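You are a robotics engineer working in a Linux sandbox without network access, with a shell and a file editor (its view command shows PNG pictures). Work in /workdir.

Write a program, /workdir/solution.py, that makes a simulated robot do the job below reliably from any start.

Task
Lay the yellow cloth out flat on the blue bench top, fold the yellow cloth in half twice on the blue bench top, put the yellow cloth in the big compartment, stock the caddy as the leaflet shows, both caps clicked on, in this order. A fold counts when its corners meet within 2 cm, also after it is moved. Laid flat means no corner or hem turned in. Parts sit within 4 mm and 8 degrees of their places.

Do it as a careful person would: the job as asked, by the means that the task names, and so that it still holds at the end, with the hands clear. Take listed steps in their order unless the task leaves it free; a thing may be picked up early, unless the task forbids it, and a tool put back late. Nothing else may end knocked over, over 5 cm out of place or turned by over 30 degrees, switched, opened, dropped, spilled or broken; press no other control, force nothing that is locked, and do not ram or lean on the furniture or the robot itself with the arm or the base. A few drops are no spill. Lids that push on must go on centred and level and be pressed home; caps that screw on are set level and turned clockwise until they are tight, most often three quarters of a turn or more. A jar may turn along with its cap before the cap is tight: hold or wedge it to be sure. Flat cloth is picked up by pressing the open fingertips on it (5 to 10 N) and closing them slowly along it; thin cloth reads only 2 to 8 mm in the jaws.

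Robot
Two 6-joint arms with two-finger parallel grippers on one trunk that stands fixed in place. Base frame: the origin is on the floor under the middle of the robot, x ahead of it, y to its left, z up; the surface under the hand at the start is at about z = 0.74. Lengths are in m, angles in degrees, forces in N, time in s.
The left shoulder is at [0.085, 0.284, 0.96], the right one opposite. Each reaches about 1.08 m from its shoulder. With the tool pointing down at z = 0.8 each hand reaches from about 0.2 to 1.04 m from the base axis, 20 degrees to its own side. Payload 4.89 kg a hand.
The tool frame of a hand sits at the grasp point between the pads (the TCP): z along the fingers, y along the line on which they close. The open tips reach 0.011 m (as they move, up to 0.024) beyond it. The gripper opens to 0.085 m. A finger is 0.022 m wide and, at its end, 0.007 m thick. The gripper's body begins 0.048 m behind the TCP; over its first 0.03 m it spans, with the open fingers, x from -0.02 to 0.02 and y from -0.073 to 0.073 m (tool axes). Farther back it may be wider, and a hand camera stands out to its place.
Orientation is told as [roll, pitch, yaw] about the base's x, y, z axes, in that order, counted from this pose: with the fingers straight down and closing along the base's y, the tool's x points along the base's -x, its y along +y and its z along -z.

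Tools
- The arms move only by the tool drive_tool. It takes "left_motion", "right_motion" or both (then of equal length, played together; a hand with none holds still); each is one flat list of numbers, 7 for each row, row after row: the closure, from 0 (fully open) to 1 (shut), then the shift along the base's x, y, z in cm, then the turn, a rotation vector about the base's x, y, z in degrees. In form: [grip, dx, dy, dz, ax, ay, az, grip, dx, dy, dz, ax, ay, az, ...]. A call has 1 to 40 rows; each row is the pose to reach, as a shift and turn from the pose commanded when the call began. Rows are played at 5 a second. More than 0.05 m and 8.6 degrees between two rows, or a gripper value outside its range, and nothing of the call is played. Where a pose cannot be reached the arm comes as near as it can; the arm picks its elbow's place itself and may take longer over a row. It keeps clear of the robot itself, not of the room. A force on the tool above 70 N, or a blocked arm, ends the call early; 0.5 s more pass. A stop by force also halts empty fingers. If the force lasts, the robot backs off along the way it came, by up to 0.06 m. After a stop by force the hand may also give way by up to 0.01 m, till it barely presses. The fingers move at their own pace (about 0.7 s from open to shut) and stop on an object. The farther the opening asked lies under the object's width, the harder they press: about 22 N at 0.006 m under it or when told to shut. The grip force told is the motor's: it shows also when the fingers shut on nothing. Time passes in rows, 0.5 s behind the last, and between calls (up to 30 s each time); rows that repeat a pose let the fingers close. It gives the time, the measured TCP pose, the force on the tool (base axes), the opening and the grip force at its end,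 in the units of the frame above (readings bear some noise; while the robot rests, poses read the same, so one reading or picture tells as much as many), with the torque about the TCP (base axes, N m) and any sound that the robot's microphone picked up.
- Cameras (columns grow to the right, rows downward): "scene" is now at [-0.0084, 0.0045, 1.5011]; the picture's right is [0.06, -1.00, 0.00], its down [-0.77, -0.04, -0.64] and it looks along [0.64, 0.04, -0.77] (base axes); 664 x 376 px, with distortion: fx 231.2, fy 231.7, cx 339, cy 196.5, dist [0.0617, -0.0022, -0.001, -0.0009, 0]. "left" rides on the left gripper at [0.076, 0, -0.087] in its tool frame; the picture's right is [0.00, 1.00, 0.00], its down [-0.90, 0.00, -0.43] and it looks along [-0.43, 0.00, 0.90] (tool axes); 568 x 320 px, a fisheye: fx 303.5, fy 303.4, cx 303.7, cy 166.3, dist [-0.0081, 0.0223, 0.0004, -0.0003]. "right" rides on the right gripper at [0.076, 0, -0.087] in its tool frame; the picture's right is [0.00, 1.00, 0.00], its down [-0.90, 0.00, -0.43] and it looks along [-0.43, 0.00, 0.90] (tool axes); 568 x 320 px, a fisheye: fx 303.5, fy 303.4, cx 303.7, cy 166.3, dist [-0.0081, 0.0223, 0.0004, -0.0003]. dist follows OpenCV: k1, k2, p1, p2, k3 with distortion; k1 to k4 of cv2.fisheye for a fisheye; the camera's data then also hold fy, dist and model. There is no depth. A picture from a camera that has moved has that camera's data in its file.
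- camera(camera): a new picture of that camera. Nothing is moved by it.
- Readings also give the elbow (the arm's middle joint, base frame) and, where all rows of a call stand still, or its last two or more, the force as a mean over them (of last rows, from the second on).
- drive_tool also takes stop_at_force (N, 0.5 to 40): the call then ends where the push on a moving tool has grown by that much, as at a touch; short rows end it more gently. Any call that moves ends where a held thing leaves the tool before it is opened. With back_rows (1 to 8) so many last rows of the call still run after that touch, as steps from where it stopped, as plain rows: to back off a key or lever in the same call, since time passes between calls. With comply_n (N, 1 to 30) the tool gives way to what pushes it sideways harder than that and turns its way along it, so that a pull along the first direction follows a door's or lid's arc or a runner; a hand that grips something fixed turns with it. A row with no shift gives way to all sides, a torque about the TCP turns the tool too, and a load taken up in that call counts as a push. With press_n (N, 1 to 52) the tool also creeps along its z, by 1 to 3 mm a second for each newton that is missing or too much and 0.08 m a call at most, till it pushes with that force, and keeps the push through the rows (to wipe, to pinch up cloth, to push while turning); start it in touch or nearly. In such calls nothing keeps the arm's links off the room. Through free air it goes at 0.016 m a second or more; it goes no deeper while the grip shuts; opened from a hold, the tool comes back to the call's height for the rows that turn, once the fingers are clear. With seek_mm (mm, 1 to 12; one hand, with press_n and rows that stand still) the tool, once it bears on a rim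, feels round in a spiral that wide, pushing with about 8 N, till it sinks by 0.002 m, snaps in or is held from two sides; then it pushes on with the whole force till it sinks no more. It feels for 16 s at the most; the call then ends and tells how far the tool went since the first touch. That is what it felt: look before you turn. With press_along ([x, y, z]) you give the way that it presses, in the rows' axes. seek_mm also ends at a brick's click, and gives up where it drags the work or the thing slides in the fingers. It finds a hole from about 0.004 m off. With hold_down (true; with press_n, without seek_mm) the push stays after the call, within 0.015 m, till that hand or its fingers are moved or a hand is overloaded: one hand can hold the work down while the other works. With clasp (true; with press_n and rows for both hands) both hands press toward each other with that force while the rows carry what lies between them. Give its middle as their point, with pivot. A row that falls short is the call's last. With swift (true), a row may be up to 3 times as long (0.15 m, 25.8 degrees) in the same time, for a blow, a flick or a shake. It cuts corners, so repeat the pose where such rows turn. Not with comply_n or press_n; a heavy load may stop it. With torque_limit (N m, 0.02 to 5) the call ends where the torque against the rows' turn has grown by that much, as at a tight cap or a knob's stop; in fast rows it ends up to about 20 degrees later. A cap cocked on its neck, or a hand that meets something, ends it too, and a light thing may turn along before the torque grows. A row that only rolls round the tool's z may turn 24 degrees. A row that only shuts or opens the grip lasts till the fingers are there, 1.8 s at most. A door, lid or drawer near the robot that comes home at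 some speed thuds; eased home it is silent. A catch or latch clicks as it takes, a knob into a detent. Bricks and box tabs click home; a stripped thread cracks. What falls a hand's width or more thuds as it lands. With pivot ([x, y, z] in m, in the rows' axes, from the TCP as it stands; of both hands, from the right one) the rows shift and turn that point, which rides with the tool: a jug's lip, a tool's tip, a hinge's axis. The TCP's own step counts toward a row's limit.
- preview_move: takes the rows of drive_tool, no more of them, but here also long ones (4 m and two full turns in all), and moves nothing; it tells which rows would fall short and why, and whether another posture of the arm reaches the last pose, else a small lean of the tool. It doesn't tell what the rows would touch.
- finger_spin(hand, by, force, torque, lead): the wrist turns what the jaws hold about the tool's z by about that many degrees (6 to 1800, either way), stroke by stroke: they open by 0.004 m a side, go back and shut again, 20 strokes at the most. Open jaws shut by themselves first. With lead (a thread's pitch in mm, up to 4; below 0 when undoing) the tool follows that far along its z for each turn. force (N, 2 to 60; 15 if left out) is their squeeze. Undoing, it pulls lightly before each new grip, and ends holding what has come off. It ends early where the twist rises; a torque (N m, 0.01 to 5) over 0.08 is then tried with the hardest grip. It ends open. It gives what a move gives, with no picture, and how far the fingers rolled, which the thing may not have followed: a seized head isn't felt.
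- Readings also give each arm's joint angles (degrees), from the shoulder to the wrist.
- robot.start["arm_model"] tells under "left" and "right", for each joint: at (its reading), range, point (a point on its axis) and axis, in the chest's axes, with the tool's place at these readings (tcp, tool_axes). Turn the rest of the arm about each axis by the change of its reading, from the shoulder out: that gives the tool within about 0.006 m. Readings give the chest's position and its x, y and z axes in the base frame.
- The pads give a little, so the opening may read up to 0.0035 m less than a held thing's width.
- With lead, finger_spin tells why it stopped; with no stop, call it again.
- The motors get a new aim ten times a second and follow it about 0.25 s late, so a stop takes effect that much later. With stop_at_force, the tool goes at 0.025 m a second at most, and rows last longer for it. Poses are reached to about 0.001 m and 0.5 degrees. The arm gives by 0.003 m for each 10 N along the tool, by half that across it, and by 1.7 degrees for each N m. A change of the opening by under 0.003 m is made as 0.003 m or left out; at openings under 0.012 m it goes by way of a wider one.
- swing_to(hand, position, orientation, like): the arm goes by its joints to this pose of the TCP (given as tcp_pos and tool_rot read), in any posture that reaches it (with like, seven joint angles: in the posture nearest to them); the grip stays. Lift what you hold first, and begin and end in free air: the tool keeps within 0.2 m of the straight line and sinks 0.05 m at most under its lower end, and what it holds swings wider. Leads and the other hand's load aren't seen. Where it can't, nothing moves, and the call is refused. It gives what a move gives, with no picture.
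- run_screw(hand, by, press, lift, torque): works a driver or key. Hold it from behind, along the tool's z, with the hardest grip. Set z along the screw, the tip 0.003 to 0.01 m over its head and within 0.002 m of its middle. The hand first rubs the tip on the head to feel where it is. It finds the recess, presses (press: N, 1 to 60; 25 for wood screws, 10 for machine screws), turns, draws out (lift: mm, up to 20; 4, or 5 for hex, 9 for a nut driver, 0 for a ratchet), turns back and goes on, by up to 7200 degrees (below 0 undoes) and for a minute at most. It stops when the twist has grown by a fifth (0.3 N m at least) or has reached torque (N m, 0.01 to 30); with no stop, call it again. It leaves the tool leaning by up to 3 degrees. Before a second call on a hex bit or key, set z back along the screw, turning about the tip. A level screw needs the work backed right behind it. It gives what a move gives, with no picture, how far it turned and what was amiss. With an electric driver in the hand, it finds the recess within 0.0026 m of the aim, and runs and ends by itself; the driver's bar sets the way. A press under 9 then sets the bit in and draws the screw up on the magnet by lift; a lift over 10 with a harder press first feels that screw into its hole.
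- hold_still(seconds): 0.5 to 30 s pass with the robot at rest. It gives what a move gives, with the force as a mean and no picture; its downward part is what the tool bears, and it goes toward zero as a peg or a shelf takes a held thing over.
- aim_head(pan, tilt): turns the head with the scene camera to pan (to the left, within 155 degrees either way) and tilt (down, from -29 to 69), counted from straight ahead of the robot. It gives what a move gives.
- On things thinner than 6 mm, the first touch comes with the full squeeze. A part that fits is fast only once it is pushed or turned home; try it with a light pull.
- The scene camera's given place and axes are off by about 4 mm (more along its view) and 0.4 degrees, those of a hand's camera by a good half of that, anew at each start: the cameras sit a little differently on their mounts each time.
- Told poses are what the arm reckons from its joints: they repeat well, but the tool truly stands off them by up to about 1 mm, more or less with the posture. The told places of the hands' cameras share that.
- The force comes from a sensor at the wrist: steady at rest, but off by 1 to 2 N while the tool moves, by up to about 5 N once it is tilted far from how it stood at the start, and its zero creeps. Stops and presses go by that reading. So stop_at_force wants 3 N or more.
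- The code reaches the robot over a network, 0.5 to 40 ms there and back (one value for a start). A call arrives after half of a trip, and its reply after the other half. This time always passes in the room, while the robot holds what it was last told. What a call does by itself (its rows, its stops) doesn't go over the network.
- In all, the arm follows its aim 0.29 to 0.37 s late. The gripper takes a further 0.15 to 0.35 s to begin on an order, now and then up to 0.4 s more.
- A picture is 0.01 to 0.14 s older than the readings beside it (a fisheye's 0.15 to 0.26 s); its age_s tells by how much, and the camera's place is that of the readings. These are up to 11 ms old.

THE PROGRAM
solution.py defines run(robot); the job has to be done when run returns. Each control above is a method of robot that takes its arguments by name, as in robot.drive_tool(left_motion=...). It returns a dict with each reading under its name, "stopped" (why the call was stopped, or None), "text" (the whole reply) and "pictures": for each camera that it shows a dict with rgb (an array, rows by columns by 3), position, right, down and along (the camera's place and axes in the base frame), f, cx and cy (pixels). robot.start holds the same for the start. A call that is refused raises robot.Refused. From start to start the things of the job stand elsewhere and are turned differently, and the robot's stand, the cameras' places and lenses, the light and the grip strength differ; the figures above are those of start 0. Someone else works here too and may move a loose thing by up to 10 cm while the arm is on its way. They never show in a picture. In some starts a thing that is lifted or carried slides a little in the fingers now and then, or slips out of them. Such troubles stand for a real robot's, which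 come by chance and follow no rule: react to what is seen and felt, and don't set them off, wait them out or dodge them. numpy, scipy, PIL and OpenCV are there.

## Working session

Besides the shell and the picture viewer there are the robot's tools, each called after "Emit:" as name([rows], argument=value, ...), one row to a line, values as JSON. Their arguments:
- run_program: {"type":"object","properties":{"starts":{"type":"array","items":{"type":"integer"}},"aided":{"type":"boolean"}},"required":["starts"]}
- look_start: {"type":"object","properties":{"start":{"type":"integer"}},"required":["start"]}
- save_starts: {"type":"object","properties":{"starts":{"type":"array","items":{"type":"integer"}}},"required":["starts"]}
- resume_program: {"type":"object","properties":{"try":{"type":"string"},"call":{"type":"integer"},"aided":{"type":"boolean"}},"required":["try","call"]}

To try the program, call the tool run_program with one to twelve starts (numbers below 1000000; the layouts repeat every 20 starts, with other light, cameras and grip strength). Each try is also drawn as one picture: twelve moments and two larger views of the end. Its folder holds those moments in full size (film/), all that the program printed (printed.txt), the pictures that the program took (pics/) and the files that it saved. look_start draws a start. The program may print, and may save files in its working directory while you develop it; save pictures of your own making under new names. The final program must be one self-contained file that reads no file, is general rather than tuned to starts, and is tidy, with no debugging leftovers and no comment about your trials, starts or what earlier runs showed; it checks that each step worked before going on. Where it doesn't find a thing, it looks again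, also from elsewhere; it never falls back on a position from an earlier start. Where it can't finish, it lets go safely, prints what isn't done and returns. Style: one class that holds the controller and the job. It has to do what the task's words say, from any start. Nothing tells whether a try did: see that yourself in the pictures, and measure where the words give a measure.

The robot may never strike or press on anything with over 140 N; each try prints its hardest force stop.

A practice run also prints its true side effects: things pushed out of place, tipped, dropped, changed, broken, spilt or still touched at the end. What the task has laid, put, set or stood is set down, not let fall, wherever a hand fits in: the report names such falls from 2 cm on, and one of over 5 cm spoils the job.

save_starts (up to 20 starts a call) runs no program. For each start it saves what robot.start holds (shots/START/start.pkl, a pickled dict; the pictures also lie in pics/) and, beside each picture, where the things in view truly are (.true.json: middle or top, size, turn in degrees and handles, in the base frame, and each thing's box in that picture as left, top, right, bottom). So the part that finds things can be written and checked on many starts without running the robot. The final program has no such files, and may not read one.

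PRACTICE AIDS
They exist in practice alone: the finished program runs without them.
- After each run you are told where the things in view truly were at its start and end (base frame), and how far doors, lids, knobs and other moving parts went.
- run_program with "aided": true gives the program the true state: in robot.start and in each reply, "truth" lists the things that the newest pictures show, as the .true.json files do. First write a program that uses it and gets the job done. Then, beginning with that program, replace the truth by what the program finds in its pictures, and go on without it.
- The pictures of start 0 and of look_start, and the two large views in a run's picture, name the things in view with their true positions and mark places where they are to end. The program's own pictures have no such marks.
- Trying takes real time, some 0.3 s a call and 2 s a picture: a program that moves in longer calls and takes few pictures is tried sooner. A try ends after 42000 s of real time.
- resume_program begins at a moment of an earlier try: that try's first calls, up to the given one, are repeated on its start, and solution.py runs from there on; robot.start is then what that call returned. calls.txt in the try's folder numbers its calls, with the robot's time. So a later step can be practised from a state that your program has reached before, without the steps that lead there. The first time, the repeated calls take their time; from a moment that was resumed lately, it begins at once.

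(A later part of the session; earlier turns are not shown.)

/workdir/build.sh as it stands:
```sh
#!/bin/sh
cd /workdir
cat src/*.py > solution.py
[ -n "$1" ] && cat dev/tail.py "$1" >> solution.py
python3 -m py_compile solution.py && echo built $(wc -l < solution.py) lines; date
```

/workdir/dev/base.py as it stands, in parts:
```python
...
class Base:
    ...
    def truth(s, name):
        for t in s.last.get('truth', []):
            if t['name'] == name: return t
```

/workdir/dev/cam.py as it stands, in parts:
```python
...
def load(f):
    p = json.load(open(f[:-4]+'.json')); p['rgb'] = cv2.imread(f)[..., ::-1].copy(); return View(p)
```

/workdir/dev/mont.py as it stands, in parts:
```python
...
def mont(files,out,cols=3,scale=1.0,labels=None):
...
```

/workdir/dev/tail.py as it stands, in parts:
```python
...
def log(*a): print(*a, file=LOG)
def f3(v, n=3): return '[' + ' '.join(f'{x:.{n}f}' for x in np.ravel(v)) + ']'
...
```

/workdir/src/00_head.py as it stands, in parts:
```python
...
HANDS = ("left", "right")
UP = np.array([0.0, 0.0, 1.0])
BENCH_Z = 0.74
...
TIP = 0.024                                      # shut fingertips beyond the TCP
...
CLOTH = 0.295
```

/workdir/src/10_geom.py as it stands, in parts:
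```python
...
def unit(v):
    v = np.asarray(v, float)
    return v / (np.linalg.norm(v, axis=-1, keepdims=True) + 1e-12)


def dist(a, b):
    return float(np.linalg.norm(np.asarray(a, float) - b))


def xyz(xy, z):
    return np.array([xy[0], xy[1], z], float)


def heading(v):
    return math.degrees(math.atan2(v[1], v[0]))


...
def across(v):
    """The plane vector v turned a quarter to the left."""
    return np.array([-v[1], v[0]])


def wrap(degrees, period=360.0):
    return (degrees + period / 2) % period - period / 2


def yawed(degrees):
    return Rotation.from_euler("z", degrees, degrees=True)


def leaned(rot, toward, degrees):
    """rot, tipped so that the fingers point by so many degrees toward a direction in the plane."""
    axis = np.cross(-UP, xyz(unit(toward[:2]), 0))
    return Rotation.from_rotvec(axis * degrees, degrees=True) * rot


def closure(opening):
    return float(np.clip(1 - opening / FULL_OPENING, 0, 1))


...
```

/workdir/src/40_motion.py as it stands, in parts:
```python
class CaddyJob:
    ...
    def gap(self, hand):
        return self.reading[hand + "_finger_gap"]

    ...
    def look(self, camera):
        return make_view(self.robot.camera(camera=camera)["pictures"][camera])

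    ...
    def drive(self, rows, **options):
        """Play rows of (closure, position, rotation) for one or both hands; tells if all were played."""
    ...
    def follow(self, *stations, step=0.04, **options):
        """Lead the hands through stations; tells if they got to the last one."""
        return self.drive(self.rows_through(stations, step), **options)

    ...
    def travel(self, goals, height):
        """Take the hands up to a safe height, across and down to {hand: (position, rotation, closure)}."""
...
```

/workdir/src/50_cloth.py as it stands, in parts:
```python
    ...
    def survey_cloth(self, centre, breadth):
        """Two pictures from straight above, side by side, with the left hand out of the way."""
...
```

```bash
cd /workdir; cat dev/x2.py; cat dev/mont.py; tail -5 runs/006_start18/calls.txt; sed -n 45,52p runs/006_start18/calls.txt | cut -c1-200; ls shots/0 shots/0/pics; ls runs/002_start0/pics
```

```text
def corners(p): return np.array(p.truth['yellow cloth']['own_corners'])
def exp(j, p):
    j.look('right')
    V=[('P',20,5,'slow'),('P',20,5,'fast'),('P',25,5,'fast'),('P',16,5,'slow'),('P',20,-4,'fast'),('P',25,-4,'fast'),('P',30,5,'fast'),('B',28,5,'fast'),('B',28,-5,'fast'),('B',34,5,'fast')]
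    for mode,bite,e,sp in V:
      for far in (0,1):
        j.look('scene'); C=corners(p)[:,:2]; cen=C.mean(0)
        o=np.argsort(C[:,0]); pair=o[2:] if far else o[:2]; pair=pair[np.argsort(-C[pair,1])]
        line=unit(C[pair[0]]-C[pair[1]]); inw=across(line); inw*=np.sign(inw@(cen-C[pair[0]]))
        opening=(bite+e)/1000; G={}
        for h,k,s in zip(HANDS,pair,(1,-1)):
            if mode=='P': at=C[k]-s*line*0.013+inw*(bite/1000-opening/2); d=inw
            else: d=unit(inw-s*line); at=C[k]+d*(bite/1000-opening/2)
            yaw=wrap(heading(d)-90,180)
            if mode=='P': yaw=wrap(heading(d)-90-(90 if h=='left' else -90),180)+(90 if h=='left' else -90)
            G[h]=(at,yaw)
        j.travel({h:(xyz(at,BENCH_Z+TIP+0.012),yawed(y),closure(opening)) for h,(at,y) in G.items()},0.84)
        j.follow({h:(xyz(at,BENCH_Z+TIP+0.003),) for h,(at,y) in G.items()},step=0.005)
        seq=[opening,opening]+(list(np.arange(opening-0.004,0.0135,-0.004)) if sp=='slow' else [])+[0,0]
        t0=j.reading['t']
        j.drive({h:[(closure(o),j.pos[h],j.rot[h]) for o in seq] for h in HANDS},press_n=7); dt=j.reading['t']-t0
        low={h:j.pos[h].copy() for h in HANDS}
        j.follow({h:(j.pos[h]+0.04*UP,) for h in HANDS},step=0.015)
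        res=[(round(j.gap(h)*1000,1),f3((corners(p)[k]-j.measured(h)[0])*1000,0)) for h,k in zip(HANDS,pair)]
        j.follow({h:(xyz(low[h][:2]-inw*0.006,BENCH_Z+TIP+0.004),) for h in HANDS},step=0.01)
        j.let_go(HANDS)
        D=corners(p)
        log('RES',mode,bite,e,sp,far,f'dt{dt:.1f}',res,'after z',f3((D[pair,2]-.74)*1000,0),p.truth['yellow cloth']['lies_open'],'sides',f3(np.linalg.norm(D-np.roll(D,1,0),axis=1)*1000,0))
import sys,cv2,numpy as np,os
def mont(files,out,cols=3,scale=1.0,labels=None):
    ims=[]
    for k,f in enumerate(files):
        im=cv2.imread(f) if isinstance(f,str) else f.copy()
        if scale!=1: im=cv2.resize(im,None,fx=scale,fy=scale,interpolation=cv2.INTER_CUBIC if scale>1 else cv2.INTER_AREA)
        lab=labels[k] if labels else (os.path.basename(f)[:-4] if isinstance(f,str) else '')
        cv2.putText(im,str(lab),(4,16),0,0.5,(0,0,255),1)
        ims.append(im)
    H=max(i.shape[0] for i in ims);W=max(i.shape[1] for i in ims)
    rows=(len(ims)+cols-1)//cols
    M=np.zeros((rows*H,cols*W,3),np.uint8)
    for k,im in enumerate(ims): M[k//cols*H:k//cols*H+im.shape[0],k%cols*W:k%cols*W+im.shape[1]]=im
    cv2.imwrite(out,M)
if __name__=='__main__':
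    mont(sys.argv[4:],sys.argv[1],int(sys.argv[2]),float(sys.argv[3]))
45 91.8 s drive_tool
46 96.9 s drive_tool
47 96.9 s camera
48 98.8 s drive_tool
49 98.8 s camera
45 91.8 s drive_tool
46 96.9 s drive_tool
47 96.9 s camera
48 98.8 s drive_tool
49 98.8 s camera
shots/0:
pics
start.pkl

shots/0/pics:
000_left.json
000_left.png
000_left.true.json
000_right.json
000_right.png
000_right.true.json
000_scene.json
000_scene.png
000_scene.true.json
000_left.json
000_left.png
000_right.json
000_right.png
000_scene.json
000_scene.png
003_left.json
003_left.png
005_left.json
005_left.png
008_left.json
008_left.png
010_left.json
010_left.png
012_left.json
012_left.png
014_left.json
014_left.png
016_left.json
016_left.png
019_left.json
019_left.png
021_left.json
021_left.png
023_left.json
023_left.png
025_left.json
025_left.png
029_left.json
029_left.png
031_left.json
031_left.png
033_left.json
033_left.png
036_left.json
036_left.png
038_left.json
038_left.png
040_left.json
040_left.png
042_left.json
042_left.png
045_left.json
045_left.png
047_left.json
047_left.png
```

```bash
cd /workdir; python3 - <<'E'
import json
d=json.load(open('shots/0/pics/000_scene.true.json'))
for t in (d if isinstance(d,list) else d.get('things',d)): print(t)
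E
```

```text
{'name': 'yellow cloth', 'centre': [0.639, -0.17, 0.762], 'corners': [[0.723, -0.066, 0.741], [0.531, -0.199, 0.766], [0.54, -0.207, 0.741], [0.746, -0.149, 0.751]], 'top_z': 0.813, 'own_corners': [[0.54, -0.207, 0.741], [0.647, -0.199, 0.741], [0.723, -0.066, 0.741], [0.604, -0.197, 0.79]], 'lies_open': 0.19, 'box': [366, 169, 406, 214]}
{'name': 'blue bench top', 'top': [0.78, 0.32, 0.74], 'size': [1.54, 0.78], 'yaw': -90.0}
{'name': 'big compartment', 'top': [0.646, 0.291, 0.748], 'size': [0.19, 0.188], 'yaw': -91.0}
{'name': 'cleaning caddy', 'centre': [0.645, 0.232, 0.756], 'size': [0.32, 0.2, 0.033], 'yaw': -91.0, 'tilt': 0, 'foot_top_z': [0.74, 0.773], 'box': [253, 167, 337, 210]}
{'name': 'spray bottle', 'centre': [0.468, 0.353, 0.794], 'size': [0.032, 0.032, 0.1], 'yaw': -90.0, 'tilt': 0, 'foot_top_z': [0.744, 0.844], 'box': [249, 206, 263, 226]}
{'name': 'dust puffer', 'centre': [0.468, 0.292, 0.8], 'size': [0.045, 0.045, 0.112], 'yaw': -90.0, 'tilt': 0, 'foot_top_z': [0.744, 0.856], 'box': [266, 206, 279, 226]}
{'name': 'gel pot', 'centre': [0.468, 0.104, 0.766], 'size': [0.05, 0.05, 0.044], 'yaw': -90.0, 'tilt': 0, 'foot_top_z': [0.744, 0.788], 'box': [316, 214, 329, 231]}
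{'name': 'key brush', 'centre': [0.41, 0.153, 0.781], 'size': [0.026, 0.026, 0.083], 'yaw': -115.0, 'tilt': 0, 'foot_top_z': [0.74, 0.823], 'box': [302, 225, 311, 242]}
{'name': 'swab tube', 'centre': [0.481, 0.238, 0.783], 'size': [0.022, 0.022, 0.079], 'yaw': 47.0, 'tilt': 0, 'foot_top_z': [0.744, 0.823], 'box': [283, 208, 293, 224]}
{'name': 'spray cap', 'centre': [0.447, 0.406, 0.756], 'size': [0.022, 0.022, 0.024], 'yaw': -69.0, 'tilt': 0, 'foot_top_z': [0.744, 0.768], 'box': [239, 222, 247, 230]}
{'name': 'swab tube cap', 'centre': [0.468, 0.157, 0.752], 'size': [0.024, 0.024, 0.016], 'yaw': -90.0, 'tilt': 0, 'foot_top_z': [0.744, 0.76], 'box': [306, 220, 313, 228]}
{'name': 'caddy leaflet', 'centre': [0.9, 0.328, 0.873], 'size': [0.42, 0.193, 0.265], 'yaw': -95.0, 'tilt': 0, 'foot_top_z': [0.74, 1.005], 'box': [236, 91, 332, 168]}
{'name': 'stock tray', 'centre': [0.468, 0.25, 0.746], 'size': [0.36, 0.09, 0.012], 'yaw': -90.0, 'tilt': 0, 'foot_top_z': [0.74, 0.752], 'box': [235, 212, 333, 237]}
```

View /workdir/start0/pics/000_scene.png

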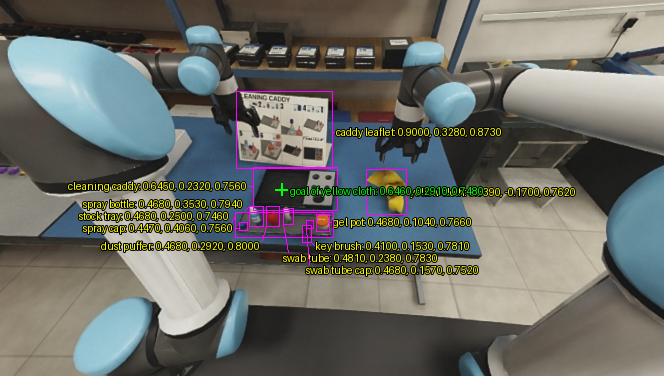

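```bash
cd /workdir; cat > dev/x3.py <<'E'
def corners(p): return np.array(p.truth['yellow cloth']['own_corners'])
def pinch2(j, G, opening):
    j.travel({h:(xyz(at,BENCH_Z+TIP+0.015),yawed(y),closure(opening)) for h,(at,y) in G.items()},0.86)
    j.follow({h:(xyz(at,BENCH_Z+TIP+0.003),) for h,(at,y) in G.items()},step=0.005)
    j.drive({h:[(closure(o),j.pos[h],j.rot[h]) for o in (opening,opening,0,0)] for h in G},press_n=7)
def arc(a, b, peak, n=14):
    out=[]
    for s in np.linspace(0,1,n+1)[1:]:
        z=peak*(0.5*math.sin(math.pi*s)+0.5*(1-abs(2*s-1)))
        out.append(xyz(a+(b-a)*s, BENCH_Z+TIP+0.006+z))
    return out
def exp(j, p):
    j.look('right')
    bite,e=0.027,0.005; opening=bite+e
    C=corners(p)[:,:2]; cen=C.mean(0)
    o=np.argsort(C[:,0]); far=o[2:]; far=far[np.argsort(-C[far,1])]; near=o[:2]; near=near[np.argsort(-C[near,1])]
    line=unit(C[far[0]]-C[far[1]]); inw=across(line); inw*=np.sign(inw@(cen-C[far[0]]))
    G={};T={}
    for h,k,m,s in zip(HANDS,far,near,(1,-1)):
        at=C[k]-s*line*0.013+inw*(bite-opening/2)
        G[h]=(at,wrap(heading(inw)-90-(90*s),180)+90*s)
        T[h]=C[m]-s*line*0.013-inw*0.022
    pinch2(j,G,opening)
    paths={h:arc(j.pos[h][:2],T[h],0.125) for h in HANDS}
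    st=[{h:(paths[h][i],) for h in HANDS} for i in range(14)]
    j.follow(*st[:4],step=0.02); j.follow(*st[4:8],step=0.02); j.look('scene'); j.follow(*st[8:11],step=0.02); j.follow(*st[11:],step=0.02)
    j.look('left')
    j.follow({h:(None,None,closure(0.03)) for h in HANDS})
    j.look('left')
    j.follow({h:(j.pos[h]+xyz(inw*0.02,0.004),) for h in HANDS},step=0.01)
    j.follow({h:(j.pos[h]+xyz(inw*0.01,0.06),) for h in HANDS},step=0.02)
    j.survey_cloth(cen+inw*0.07,0.2)
    # second fold, one hand, right end to the left
    D=corners(p)[:,:2]
    R=(D[far[1]]+D[near[1]])/2-inw*0.068; Lf=(D[far[0]]+D[near[0]])/2-inw*0.068
    d=unit(Lf-R); bite=0.03; opening=bite+0.007
    at=R+d*(bite-opening/2)
    pinch2(j,{'right':(at,wrap(heading(d)-90,180))},opening)
    st=[{'right':(q,)} for q in arc(j.pos['right'][:2],Lf-d*0.022,0.125)]
    j.follow(*st[:4],step=0.02); j.look('right'); j.follow(*st[4:8],step=0.02); j.look('scene'); j.follow(*st[8:11],step=0.02); j.follow(*st[11:],step=0.02)
    j.look('right')
    j.follow({'right':(None,None,closure(0.03))})
    j.follow({'right':(j.pos['right']+xyz(d*0.02,0.004),)},step=0.01)
    j.follow({'right':(j.pos['right']+xyz(d*0.01,0.06),)},step=0.02)
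    j.survey_cloth(Lf-d*0.07,0.2)
E
cat > dev/pm.py <<'E'
import sys,glob,pickle,numpy as np,cv2,os
sys.path.insert(0,'/workdir/dev')
from mont import mont
# python3 dev/pm.py run [cols scale] [numbers...]  -> tmp/a.png
run=sys.argv[1]; cols=int(sys.argv[2]); sc=float(sys.argv[3]); nums=[int(a) for a in sys.argv[4:]]
fs=sorted(glob.glob(f'/workdir/runs/{run}/p[0-9]*.pkl'))
ims=[];labs=[]
for f in fs:
    n=int(os.path.basename(f)[1:-4])
    if nums and n not in nums: continue
    d=pickle.load(open(f,'rb')); ims.append(np.ascontiguousarray(np.asarray(d['pic']['rgb'],np.uint8)[...,::-1])); labs.append(f"{n} {d['cam']} {d['tag']}")
mont(ims,'/workdir/tmp/a.png',cols,sc,labs)
E
./build.sh dev/x3.py
```

```text
built 587 lines
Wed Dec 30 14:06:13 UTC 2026
```

Emit:
resume_program(try="runs/006_start18", call=49, aided=true)

```text
start 18: the program ran to its end; ended at 153 s after 35 calls; force stops 0; side effects: none; picture: runs/009_start18/film.png
truly, at the start (base frame, m): yellow cloth middle [0.663, -0.188, 0.762], its own corners [[0.561, -0.231, 0.741], [0.667, -0.206, 0.741], [0.741, -0.075, 0.752], [0.677, -0.262, 0.741]], 20% lying open; blue bench top top [0.78, 0.27, 0.74], turned -90.0 degrees; big compartment top [0.651, 0.275, 0.748], turned -90.0 degrees; cleaning caddy middle [0.65, 0.216, 0.756], turned -90.0 degrees; spray bottle middle [0.404, 0.316, 0.79], turned 135.0 degrees; dust puffer middle [0.467, 0.243, 0.8], turned -89.0 degrees; gel pot middle [0.471, 0.055, 0.766], turned -89.0 degrees; key brush middle [0.414, 0.119, 0.781], turned 113.0 degrees; swab tube middle [0.469, 0.149, 0.783], turned -89.0 degrees; spray cap middle [0.455, 0.313, 0.756], turned -72.0 degrees; swab tube cap middle [0.408, 0.191, 0.748],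 turned -141.0 degrees; caddy leaflet middle [0.922, 0.301, 0.873], turned -77.0 degrees; stock tray middle [0.468, 0.201, 0.746], turned -89.0 degrees
truly, at the end (base frame, m): yellow cloth middle [0.499, -0.094, 0.744], its own corners [[0.447, -0.036, 0.741], [0.423, -0.037, 0.742], [0.42, -0.008, 0.744], [0.464, -0.021, 0.768]], 30% lying open; blue bench top top [0.78, 0.27, 0.74], turned -90.0 degrees; big compartment top [0.651, 0.275, 0.748], turned -90.0 degrees; cleaning caddy middle [0.65, 0.216, 0.756], turned -90.0 degrees; spray bottle middle [0.404, 0.316, 0.79], turned 135.0 degrees; dust puffer middle [0.467, 0.243, 0.8], turned -89.0 degrees; gel pot middle [0.471, 0.055, 0.766], turned -89.0 degrees; key brush middle [0.414, 0.119, 0.781], turned 113.0 degrees; swab tube middle [0.469, 0.149, 0.783], turned -89.0 degrees; spray cap middle [0.455, 0.313, 0.756], turned -72.0 degrees; swab tube cap middle [0.408, 0.191, 0.748], turned -141.0 degrees; stock tray middle [0.468, 0.201, 0.746], turned -89.0 degrees
```

```bash
cd /workdir; cut -c1-230 runs/009_start18/log.txt; python3 dev/pm.py 009_start18 3 0.9
```

```text
#1 camera right 
#2 t102.7 travel<pinch2 L[0.7071 -0.0520 0.7790][-0 -0 90] F[-0.5 -0.3 0.4] g32.0/0 R[0.7061 -0.3095 0.7793][0 -0 -90] F[-0.7 -0.1 0.7] g32.0/0 
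       cloth [429 -25 1][718 -39 1][717 -322 10][427 -315 2] open 0.99 top 10
#3 t104.0 pinch2 L[0.7071 -0.0522 0.7669][-0 -0 90] F[0.0 -0.1 0.3] g32.0/0 R[0.7062 -0.3096 0.7675][0 -0 -90] F[-0.2 -0.5 1.4] g32.0/0 
       cloth [429 -25 1][719 -38 1][717 -322 10][427 -315 2] open 0.99 top 10
#4 t106.9 pinch2 L[0.7073 -0.0524 0.7659][-0 0 90] F[-1.5 -1.5 7.8] g2.4/40 R[0.7064 -0.3090 0.7657][0 -0 -90] F[-0.2 0.1 6.4] g2.0/40 
       cloth [445 -25 1][708 -41 5][706 -311 16][444 -317 2] open 0.93 top 19
#5 t109.2  L[0.6338 -0.0484 0.8536][-0 0 90] F[-0.1 -1.9 -0.3] g2.4/41 R[0.6325 -0.3065 0.8530][0 -0 -90] F[0.0 1.3 0.0] g2.0/41 
       cloth [445 -25 1][634 -37 93][633 -309 104][444 -317 2] open 0.69 top 106
#6 t111.4  L[0.5607 -0.0445 0.8838][-0 0 90] F[0.2 -4.0 -0.1] g2.4/40 R[0.5595 -0.3053 0.8848][0 0 -90] F[-0.1 4.6 0.4] g2.0/41 
       cloth [445 -25 1][561 -33 123][560 -308 135][444 -317 3] open 0.48 top 136
#7 camera scene 
#8 t113.3  L[0.5056 -0.0423 0.8352][-0 0 90] F[0.2 -4.5 0.5] g2.4/41 R[0.5044 -0.3037 0.8369][0 0 -90] F[0.4 4.7 0.6] g2.0/41 
       cloth [445 -25 1][506 -31 74][504 -306 87][444 -317 2] open 0.45 top 88
#9 t115.2  L[0.4509 -0.0392 0.7698][-0 0 90] F[0.4 -6.1 0.9] g2.4/40 R[0.4492 -0.3017 0.7708][0 0 -90] F[0.2 6.4 1.0] g2.0/41 
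       cloth [443 -25 1][451 -28 9][449 -304 21][434 -317 1] open 0.44 top 22
#10 camera left 
#11 t117.6  L[0.4507 -0.0401 0.7706][-0 1 90] F[-0.2 0.2 0.0] g30.4/0 R[0.4496 -0.3009 0.7710][0 0 -90] F[-0.2 -0.4 0.1] g30.0/0 
       cloth [443 -25 1][450 -28 12][459 -297 30][433 -316 1] open 0.45 top 30
#12 camera left 
#13 t118.9  L[0.4307 -0.0374 0.7732][-0 0 90] F[0.2 0.2 -0.1] g30.4/0 R[0.4294 -0.3029 0.7743][-0 -0 -90] F[0.6 0.4 -0.5] g30.0/0 
       cloth [443 -25 1][440 -28 11][437 -292 39][433 -316 1] open 0.46 top 39
#14 t120.3  L[0.4204 -0.0370 0.8324][-0 0 90] F[-0.3 0.1 -0.3] g30.4/0 R[0.4190 -0.3026 0.8338][-0 -0 -90] F[0.4 -0.3 -0.5] g30.0/0 
       cloth [443 -25 1][434 -30 14][394 -306 1][433 -316 1] open 0.54 top 15
#15 t124.2 travel<survey_cloth L[0.4500 0.2498 1.0792][0 -0 0] F[-0.2 -0.4 0.0] g84.8/0 R[0.4516 -0.2511 0.9490][0 26 -90] F[-0.4 0.8 -0.9] g85.3/0 
#16 camera right survey_cloth
#17 t126.2 travel<survey_cloth R[0.5542 -0.2514 0.9485][0 26 -90] F[-1.0 0.6 -0.2] g85.3/0 
#18 camera right survey_cloth
#19 t130.3 travel<pinch2 R[0.4824 -0.2995 0.7783][0 0 -5] F[-0.4 0.0 0.4] g36.9/0 
#20 t131.6 pinch2 R[0.4825 -0.2996 0.7666][0 0 -5] F[-0.2 0.0 0.5] g36.9/0 
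#21 t133.7 pinch2 R[0.4832 -0.2995 0.7661][0 0 -5] F[-1.3 0.3 8.4] g2.4/41 
       cloth [446 -37 1][437 -42 14][413 -321 1][444 -300 1] open 0.51 top 22
#22 t135.9  R[0.4882 -0.2286 0.8547][0 0 -5] F[-0.4 -0.5 -0.3] g2.4/41 
       cloth [446 -37 1][437 -41 14][438 -266 79][456 -233 75] open 0.39 top 107
#23 camera right 
#24 t138.2  R[0.4947 -0.1574 0.8847][0 0 -5] F[0.0 -1.3 -0.5] g2.4/40 
       cloth [446 -37 1][437 -41 14][442 -196 111][462 -162 105] open 0.27 top 137
#25 camera scene 
#26 t140.1  R[0.4990 -0.1034 0.8356][0 0 -5] F[-0.2 0.3 0.4] g2.4/41 
       cloth [446 -37 1][436 -41 14][440 -137 62][467 -108 56] open 0.25 top 87
#27 t142.0  R[0.5040 -0.0492 0.7734][0 -0 -5] F[-0.9 1.7 10.2] g2.4/42 
       cloth [447 -37 1][428 -41 11][426 -68 15][471 -63 6] open 0.25 top 48
#28 camera right 
#29 t144.5  R[0.5042 -0.0490 0.7750][0 -0 -5] F[0.3 -0.2 -0.5] g30.4/0 
       cloth [447 -37 1][424 -38 6][426 -54 26][468 -75 6] open 0.26 top 49
#30 t145.8  R[0.5054 -0.0302 0.7738][0 0 -5] F[0.1 -0.9 0.4] g30.4/0 
       cloth [447 -36 1][423 -37 2][420 -7 3][475 -67 6] open 0.3 top 32
#31 t147.2  R[0.5060 -0.0203 0.8337][0 0 -5] F[0.5 0.3 -0.1] g30.4/0 
       cloth [447 -36 1][423 -37 2][420 -8 4][464 -21 28] open 0.3 top 28
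#32 t151.1 travel<survey_cloth L[0.4498 0.2496 1.0792][0 -0 0] F[0.1 -0.4 0.2] g84.8/0 R[0.4489 -0.1737 0.9491][0 25 -90] F[0.1 1.7 -0.6] g85.3/0 
#33 camera right survey_cloth
#34 t153.0 travel<survey_cloth R[0.5514 -0.1733 0.9488][-0 25 -90] F[-0.6 0.7 0.0] g85.3/0 
#35 camera right survey_cloth
wall 180
```

View /workdir/tmp/a.png

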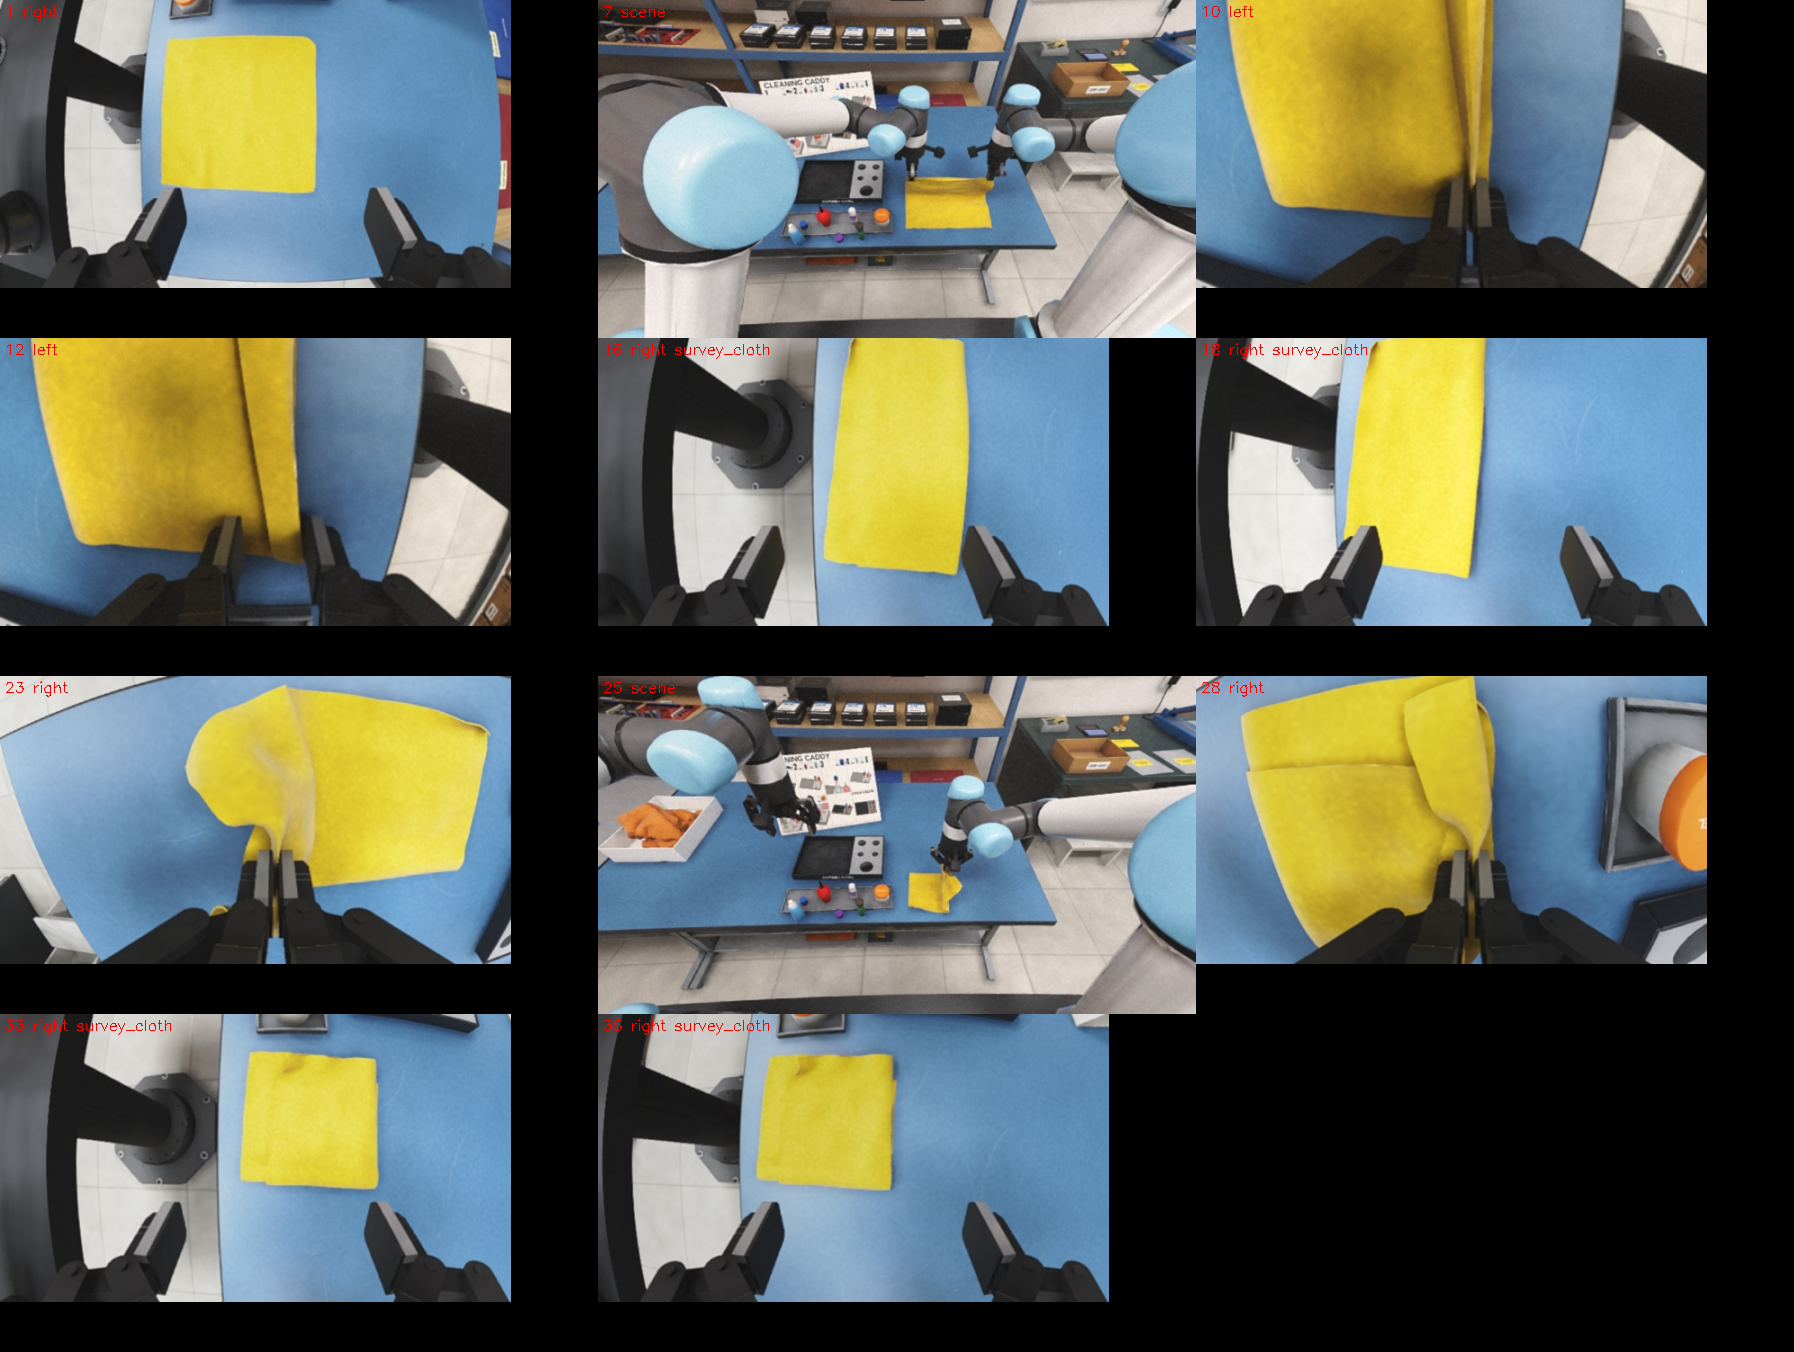

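```bash
cd /workdir
cat > dev/x4.py <<'E'
def corners(p): return np.array(p.truth['yellow cloth']['own_corners'])
def pinch2(j, G, opening):
    j.travel({h:(xyz(at,BENCH_Z+TIP+0.015),yawed(y),closure(opening)) for h,(at,y) in G.items()},0.83)
    j.follow({h:(xyz(at,BENCH_Z+TIP+0.003),) for h,(at,y) in G.items()},step=0.005)
    j.drive({h:[(closure(o),j.pos[h],j.rot[h]) for o in (opening,opening,0,0)] for h in G},press_n=7)
def exp(j, p):
    p.show=False
    j.look('right')
    C=corners(p)[:,:2]; o=np.argsort(C[:,0]); mv=o[:2]; mv=mv[np.argsort(-C[mv,1])]; fx=o[2:]; fx=fx[np.argsort(-C[fx,1])]
    V=[(6,0,85,'up'),(20,0,85,'up'),(35,0,85,'up'),(15,30,50,'back'),(20,0,20,'fly'),(6,0,18,'pull'),(25,0,45,'fly')]
    bite,e=0.025,0.005; opening=bite+e
    for hgt,lean,op,how in V:
      for fold in (1,0):
        j.look('scene'); C=corners(p)[:,:2]
        line=unit(C[mv[0]]-C[mv[1]]); d=across(line); d*=np.sign(d[0])*(1 if fold else -1)
        G={h:(C[k]-s*line*0.013+d*(bite-opening/2),wrap(heading(d)-90-90*s,180)+90*s) for h,k,s in zip(HANDS,mv,(1,-1))}
        pinch2(j,G,opening)
        held=[f"{1000*j.gap(h):.1f}/{1000*(corners(p)[k,2]-.74):.0f}" for h,k in zip(HANDS,mv)]
        C=corners(p)[:,:2]; mid=(j.pos['left']+j.pos['right'])[:2]/2; half=dist(j.pos['left'],j.pos['right'])/2
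        fl=unit(C[fx[0]]-C[fx[1]]); dn=across(fl); dn*=np.sign(dn@d)
        end=C[fx].mean(0)+dn*(0.012 if fold else CLOTH-0.045-hgt/2000)
        st=[]; r0=dict(j.rot); turn=wrap(heading(fl)-heading(line))
        for s in np.linspace(0,1,15)[1:]:
            z=0.125*(0.5*math.sin(math.pi*s)+0.5*(1-abs(2*s-1))); z=max(z,hgt/1000*(s>.5))
            l=unit(line*(1-s)+fl*s); S={}
            for h,sg in zip(HANDS,(1,-1)):
                rot=leaned(yawed(turn*s)*r0[h],-dn,lean*s)
                S[h]=(xyz(mid+(end-mid)*s+sg*half*l,BENCH_Z+z)+TIP*rot.apply(UP),rot)
            st.append(S)
        j.follow(*st,step=0.03)
        tip={h:j.pos[h]-TIP*j.rot[h].apply(UP) for h in HANDS}
        g=closure(op/1000); D=xyz(dn,0)
        if how=='up': j.follow({h:(None,None,g) for h in HANDS},{h:(j.pos[h]+0.06*UP,) for h in HANDS},step=0.015)
        if how=='back': j.follow({h:(None,None,g) for h in HANDS},{h:(j.pos[h]+0.07*j.rot[h].apply(UP),) for h in HANDS},step=0.015)
        if how=='fly': j.follow({h:(None,None,g) for h in HANDS},{h:(j.pos[h]+0.04*D+0.01*UP,) for h in HANDS},{h:(j.pos[h]+0.05*D+0.05*UP,) for h in HANDS},step=0.015)
        if how=='pull': j.follow({h:(None,None,g) for h in HANDS},{h:(j.pos[h]+0.015*D+0.025*UP,) for h in HANDS},{h:(j.pos[h]+0.05*D+0.04*UP,) for h in HANDS},step=0.015)
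        j.robot.hold_still(seconds=0.5)
        E=corners(p)
        log('RES',hgt,lean,op,how,fold,held,*[f3([(E[k]-tip[h])@D*1000,(E[k]-tip[h])[:2]@fl*sg*1000,(E[k,2]-.74)*1000],0) for h,k,sg in zip(HANDS,mv,(1,-1))],'fixed moved',f3((E[fx,:2]-C[fx])@dn*1000,0),'top',round(1000*(p.truth['yellow cloth']['top_z']-.74)))
        j.look('left')
E
./build.sh dev/x4.py
```

```text
built 582 lines
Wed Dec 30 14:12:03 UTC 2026
```

Emit:
resume_program(try="runs/006_start18", call=49, aided=true)

```text
start 18: the program ran to its end; ended at 316 s after 113 calls; force stops 2, the hardest at 73 N; side effects: care cloth on the floor; picture: runs/010_start18/film.png
truly, at the start (base frame, m): yellow cloth middle [0.663, -0.188, 0.762], its own corners [[0.561, -0.231, 0.741], [0.667, -0.206, 0.741], [0.741, -0.075, 0.752], [0.677, -0.262, 0.741]], 20% lying open; blue bench top top [0.78, 0.27, 0.74], turned -90.0 degrees; big compartment top [0.651, 0.275, 0.748], turned -90.0 degrees; cleaning caddy middle [0.65, 0.216, 0.756], turned -90.0 degrees; spray bottle middle [0.404, 0.316, 0.79], turned 135.0 degrees; dust puffer middle [0.467, 0.243, 0.8], turned -89.0 degrees; gel pot middle [0.471, 0.055, 0.766], turned -89.0 degrees; key brush middle [0.414, 0.119, 0.781], turned 113.0 degrees; swab tube middle [0.469, 0.149, 0.783], turned -89.0 degrees; spray cap middle [0.455, 0.313, 0.756], turned -72.0 degrees; swab tube cap middle [0.408, 0.191, 0.748], turned -141.0 degrees; caddy leaflet middle [0.922, 0.301, 0.873], turned -77.0 degrees; stock tray middle [0.468, 0.201, 0.746], turned -89.0 degrees
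truly, at the end (base frame, m): yellow cloth middle [0.428, -0.105, 0.011], its own corners [[0.398, -0.043, 0.001], [0.417, 0.069, 0.007], [0.311, -0.135, 0.001], [0.499, -0.266, 0.001]], 40% lying open; blue bench top top [0.78, 0.27, 0.74], turned -90.0 degrees; big compartment top [0.651, 0.274, 0.748], turned -90.0 degrees; cleaning caddy middle [0.651, 0.215, 0.756], turned -90.0 degrees; spray bottle middle [0.404, 0.316, 0.79], turned 135.0 degrees; dust puffer middle [0.467, 0.243, 0.8], turned -89.0 degrees; gel pot middle [0.471, 0.055, 0.766], turned -89.0 degrees; key brush middle [0.414, 0.119, 0.781], turned 113.0 degrees; spray cap middle [0.455, 0.313, 0.756], turned -72.0 degrees; stock tray middle [0.468, 0.201, 0.746], turned -89.0 degrees
```

```bash
cd /workdir; grep -E "RES|STOP|Trace" runs/010_start18/log.txt | cut -c1-200; python3 dev/pm.py 010_start18 4 0.6 $(grep "camera left" runs/010_start18/log.txt | head -12 | cut -d' ' -f1 | tr -d '#')
```

```text
#6 t107.2  L[0.4617 -0.0379 0.7880][-0 -0 90] F[-0.1 -0.3 -0.2] g2.0/41 R[0.4597 -0.3022 0.8024][0 -0 -90] F[-0.5 -0.3 -0.6] g0.0/31 STOP stopped in row 3 (right hand): the held thing left the tool; t
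RES 6 0 85 up 1 ['2.0/1', '0.0/0'] [-13 16 1] [-40 -1 1] fixed moved [0 -0] top 29
RES 6 0 85 up 0 ['0.0/0', '0.0/1'] [40 29 1] [47 -1 2] fixed moved [0 1] top 10
RES 20 0 85 up 1 ['1.6/2', '1.6/8'] [56 1 1] [19 11 1] fixed moved [9 -2] top 21
RES 20 0 85 up 0 ['2.4/1', '1.6/2'] [12 24 9] [-35 15 12] fixed moved [4 0] top 22
RES 35 0 85 up 1 ['2.4/8', '0.4/1'] [24 6 25] [-194 -85 4] fixed moved [19 -24] top 32
RES 35 0 85 up 0 ['8.4/5', '2.4/5'] [-8 21 10] [-28 10 18] fixed moved [4 -3] top 27
RES 15 30 50 back 1 ['0.0/1', '0.0/1'] [-216 22 3] [-207 3 11] fixed moved [0 1] top 16
RES 15 30 50 back 0 ['3.2/11', '2.0/3'] [32 12 17] [-7 1 9] fixed moved [93 30] top 45
RES 20 0 20 fly 1 ['3.6/0', '0.0/1'] [-4 26 20] [-198 -85 6] fixed moved [11 -16] top 37
#75 t232.4 travel<pinch2 L[0.6188 0.0392 0.7969][-0 -0 52] F[-2.5 -0.4 4.6] g30.4/1 R[0.4639 -0.1567 0.7960][-0 0 -128] F[0.1 -0.1 0.4] g30.0/0 STOP stopped in row 11 (left hand): the force on the too
#76 t236.1 pinch2 L[0.6169 0.0406 0.7955][2 -2 52] F[2.0 -1.1 5.9] g31.2/0 R[0.4653 -0.1568 0.7667][-0 0 -128] F[-0.7 -0.3 1.0] g30.0/0 STOP stopped in row 6 (left hand): the force on the tool passed 
RES 20 0 20 fly 0 ['0.0/5', '2.0/1'] [-130 -2 12] [40 -19 2] fixed moved [9 -6] top 26
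RES 6 0 18 pull 1 ['2.7/25', '2.0/14'] [-9 7 28] [-2 4 34] fixed moved [-1 -1] top 34
RES 6 0 18 pull 0 ['0.8/3', '8.8/24'] [-192 -105 20] [31 3 34] fixed moved [37 32] top 34
RES 25 0 45 fly 1 ['3.2/25', '2.7/12'] [5 9 49] [10 14 28] fixed moved [34 -3] top 49
RES 25 0 45 fly 0 ['3.6/32', '3.2/15'] [-39 -45 -739] [-122 40 -739] fixed moved [170 293] top -695
```

View /workdir/tmp/a.png

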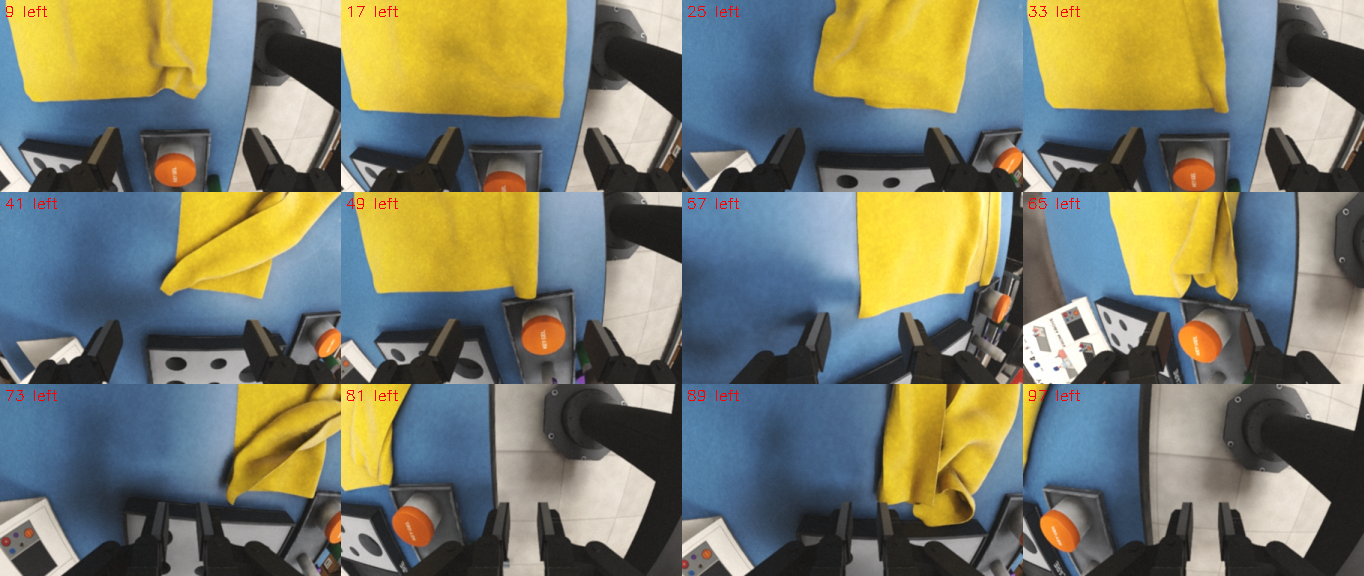

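```bash
cd /workdir; grep -E "pinch2 L" runs/010_start18/log.txt | grep -v travel | head -16| cut -c1-170; grep RES runs/008_start18/log.txt | cut -c1-170
```

```text
#4 t103.8 pinch2 L[0.4390 -0.0385 0.7668][-0 -0 90] F[-0.6 -0.3 0.3] g30.0/0 R[0.4373 -0.3025 0.7672][-0 -0 -91] F[-0.1 0.0 1.0] g30.0/0 
#5 t106.1 pinch2 L[0.4395 -0.0382 0.7657][-0 0 90] F[0.6 0.5 3.9] g2.0/40 R[0.4376 -0.3023 0.7651][0 -0 -91] F[-11.4 0.0 47.3] g0.0/30 
#12 t113.9 pinch2 L[0.4369 -0.0347 0.7672][0 -0 84] F[-0.1 0.2 0.3] g29.6/0 R[0.4113 -0.2893 0.7669][0 -0 -96] F[-0.2 -0.8 0.6] g29.6/0 
#13 t116.2 pinch2 L[0.4378 -0.0353 0.7658][0 0 84] F[0.8 0.2 7.3] g0.0/33 R[0.4121 -0.2890 0.7653][0 -0 -96] F[0.9 0.1 6.3] g0.0/33 
#20 t126.2 pinch2 L[0.4198 -0.0333 0.7672][-0 0 90] F[-0.1 0.3 0.3] g29.6/0 R[0.4172 -0.2910 0.7666][0 0 -90] F[-0.5 -0.2 0.6] g29.6/0 
#21 t128.2 pinch2 L[0.4206 -0.0338 0.7658][-0 0 90] F[1.2 -1.1 6.7] g1.6/40 R[0.4177 -0.2910 0.7657][0 0 -90] F[-0.1 -0.5 9.0] g1.6/40 
#28 t139.0 pinch2 L[0.7369 -0.0433 0.7674][0 0 84] F[0.1 0.2 0.6] g30.0/0 R[0.7118 -0.2879 0.7675][-0 0 -96] F[-0.3 -0.1 0.3] g29.6/0 
#29 t141.1 pinch2 L[0.7373 -0.0436 0.7663][0 0 84] F[-1.9 1.2 7.8] g2.4/41 R[0.7119 -0.2880 0.7656][-0 0 -96] F[-1.7 0.2 7.3] g1.6/41 
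#36 t152.3 pinch2 L[0.4583 -0.0275 0.7672][0 0 99] F[0.0 0.1 0.9] g30.4/0 R[0.5005 -0.2870 0.7666][0 0 -80] F[0.0 0.3 0.3] g30.4/0 
#37 t158.6 pinch2 L[0.4590 -0.0279 0.7678][0 0 99] F[-1.1 -1.5 7.1] g2.4/40 R[0.5009 -0.2874 0.7662][0 -0 -80] F[-1.4 -0.3 6.6] g0.4/0 
#44 t170.0 pinch2 L[0.7122 -0.0255 0.7675][0 -0 41] F[-0.5 0.1 0.5] g30.0/0 R[0.5168 -0.1963 0.7674][-0 0 -139] F[0.4 -0.4 2.2] g30.0/0 
#45 t176.2 pinch2 L[0.7124 -0.0253 0.7661][0 0 41] F[-1.2 1.2 6.6] g8.4/39 R[0.5163 -0.1957 0.7665][-0 0 -139] F[-1.3 -0.5 8.8] g2.4/5 
#52 t186.6 pinch2 L[0.5067 0.0009 0.7675][-0 -0 87] F[0.0 -0.4 1.0] g30.4/0 R[0.4890 -0.2646 0.7668][0 0 -94] F[0.0 -0.1 1.1] g30.4/0 
#53 t189.1 pinch2 L[0.5068 0.0006 0.7669][-0 0 87] F[-0.9 0.3 5.4] g0.0/33 R[0.4884 -0.2644 0.7664][0 0 -94] F[-0.9 0.2 5.9] g0.0/33 
#60 t199.5 pinch2 L[0.4952 0.0023 0.7671][0 -0 87] F[-0.5 -0.1 0.9] g29.6/0 R[0.4822 -0.2631 0.7676][-0 0 -93] F[0.6 -0.5 1.2] g30.4/0 
#61 t205.8 pinch2 L[0.4957 0.0020 0.7660][-0 0 87] F[-1.6 -0.9 8.4] g3.2/9 R[0.4825 -0.2627 0.7665][-0 -0 -92] F[-0.4 0.0 4.9] g2.0/9 
RES P 20 5 slow 0 dt7.0 [(1.6, '[-2 12 -36]'), (0.4, '[-25 3 -63]')] after z [9 1] 0.94 sides [272 273 285 292]
RES P 20 5 slow 1 dt7.3 [(2.0, '[0 12 -25]'), (0.0, '[20 -7 -59]')] after z [1 3] 0.97 sides [284 287 283 297]
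RES P 20 5 fast 0 dt2.3 [(2.0, '[-1 9 -15]'), (0.0, '[-14 -10 -59]')] after z [8 1] 0.94 sides [284 263 288 297]
RES P 20 5 fast 1 dt2.0 [(1.6, '[0 0 -14]'), (0.0, '[17 -7 -59]')] after z [7 3] 0.98 sides [288 285 280 294]
RES P 25 5 fast 0 dt2.1 [(2.0, '[-1 11 -14]'), (2.0, '[0 -6 -24]')] after z [7 1] 0.96 sides [274 283 285 278]
RES P 25 5 fast 1 dt2.1 [(2.0, '[-0 9 -18]'), (2.0, '[1 -12 -26]')] after z [2 1] 0.96 sides [277 285 281 281]
RES P 16 5 slow 0 dt6.7 [(2.0, '[-2 7 -13]'), (2.4, '[0 -12 -25]')] after z [10 1] 0.97 sides [279 286 284 278]
RES P 16 5 slow 1 dt2.1 [(2.0, '[-1 11 -22]'), (0.0, '[19 -5 -61]')] after z [3 1] 0.98 sides [283 285 282 287]
RES P 20 -4 fast 0 dt6.2 [(0.0, '[-17 14 -56]'), (0.0, '[-10 -17 -63]')] after z [6 1] 0.98 sides [288 289 282 289]
RES P 20 -4 fast 1 dt6.3 [(1.6, '[15 16 -25]'), (0.8, '[21 -8 -61]')] after z [1 1] 0.99 sides [289 294 284 290]
RES P 25 -4 fast 0 dt6.2 [(0.0, '[-15 11 -56]'), (0.0, '[-15 -14 -64]')] after z [7 1] 0.97 sides [290 289 288 290]
RES P 25 -4 fast 1 dt6.3 [(2.0, '[13 2 -44]'), (0.0, '[24 -2 -62]')] after z [1 1] 0.99 sides [291 287 281 290]
RES P 30 5 fast 0 dt2.3 [(2.0, '[-2 12 -16]'), (2.4, '[-0 -7 -25]')] after z [11 1] 0.97 sides [285 283 284 268]
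RES P 30 5 fast 1 dt2.3 [(2.4, '[-1 11 -18]'), (2.4, '[2 -13 -23]')] after z [1 1] 0.96 sides [289 279 278 270]
RES B 28 5 fast 0 dt2.0 [(1.6, '[-0 -1 -9]'), (2.4, '[1 -1 -23]')] after z [10 1] 0.97 sides [283 279 281 274]
RES B 28 5 fast 1 dt2.2 [(2.4, '[-0 1 -25]'), (0.0, '[24 9 -60]')] after z [1 1] 0.98 sides [285 276 274 279]
RES B 28 -5 fast 0 dt6.3 [(0.0, '[-22 3 -52]'), (2.4, '[-7 -1 -33]')] after z [5 1] 0.99 sides [281 280 279 285]
RES B 28 -5 fast 1 dt2.1 [(2.0, '[6 10 -36]'), (0.0, '[23 -1 -58]')] after z [1 1] 0.98 sides [286 285 278 282]
RES B 34 5 fast 0 dt2.2 [(1.6, '[1 2 -12]'), (2.0, '[-1 0 -25]')] after z [21 1] 0.98 sides [275 278 280 274]
RES B 34 5 fast 1 dt2.3 [(2.4, '[-1 1 -21]'), (2.0, '[2 3 -25]')] after z [1 1] 0.96 sides [277 266 271 275]
```

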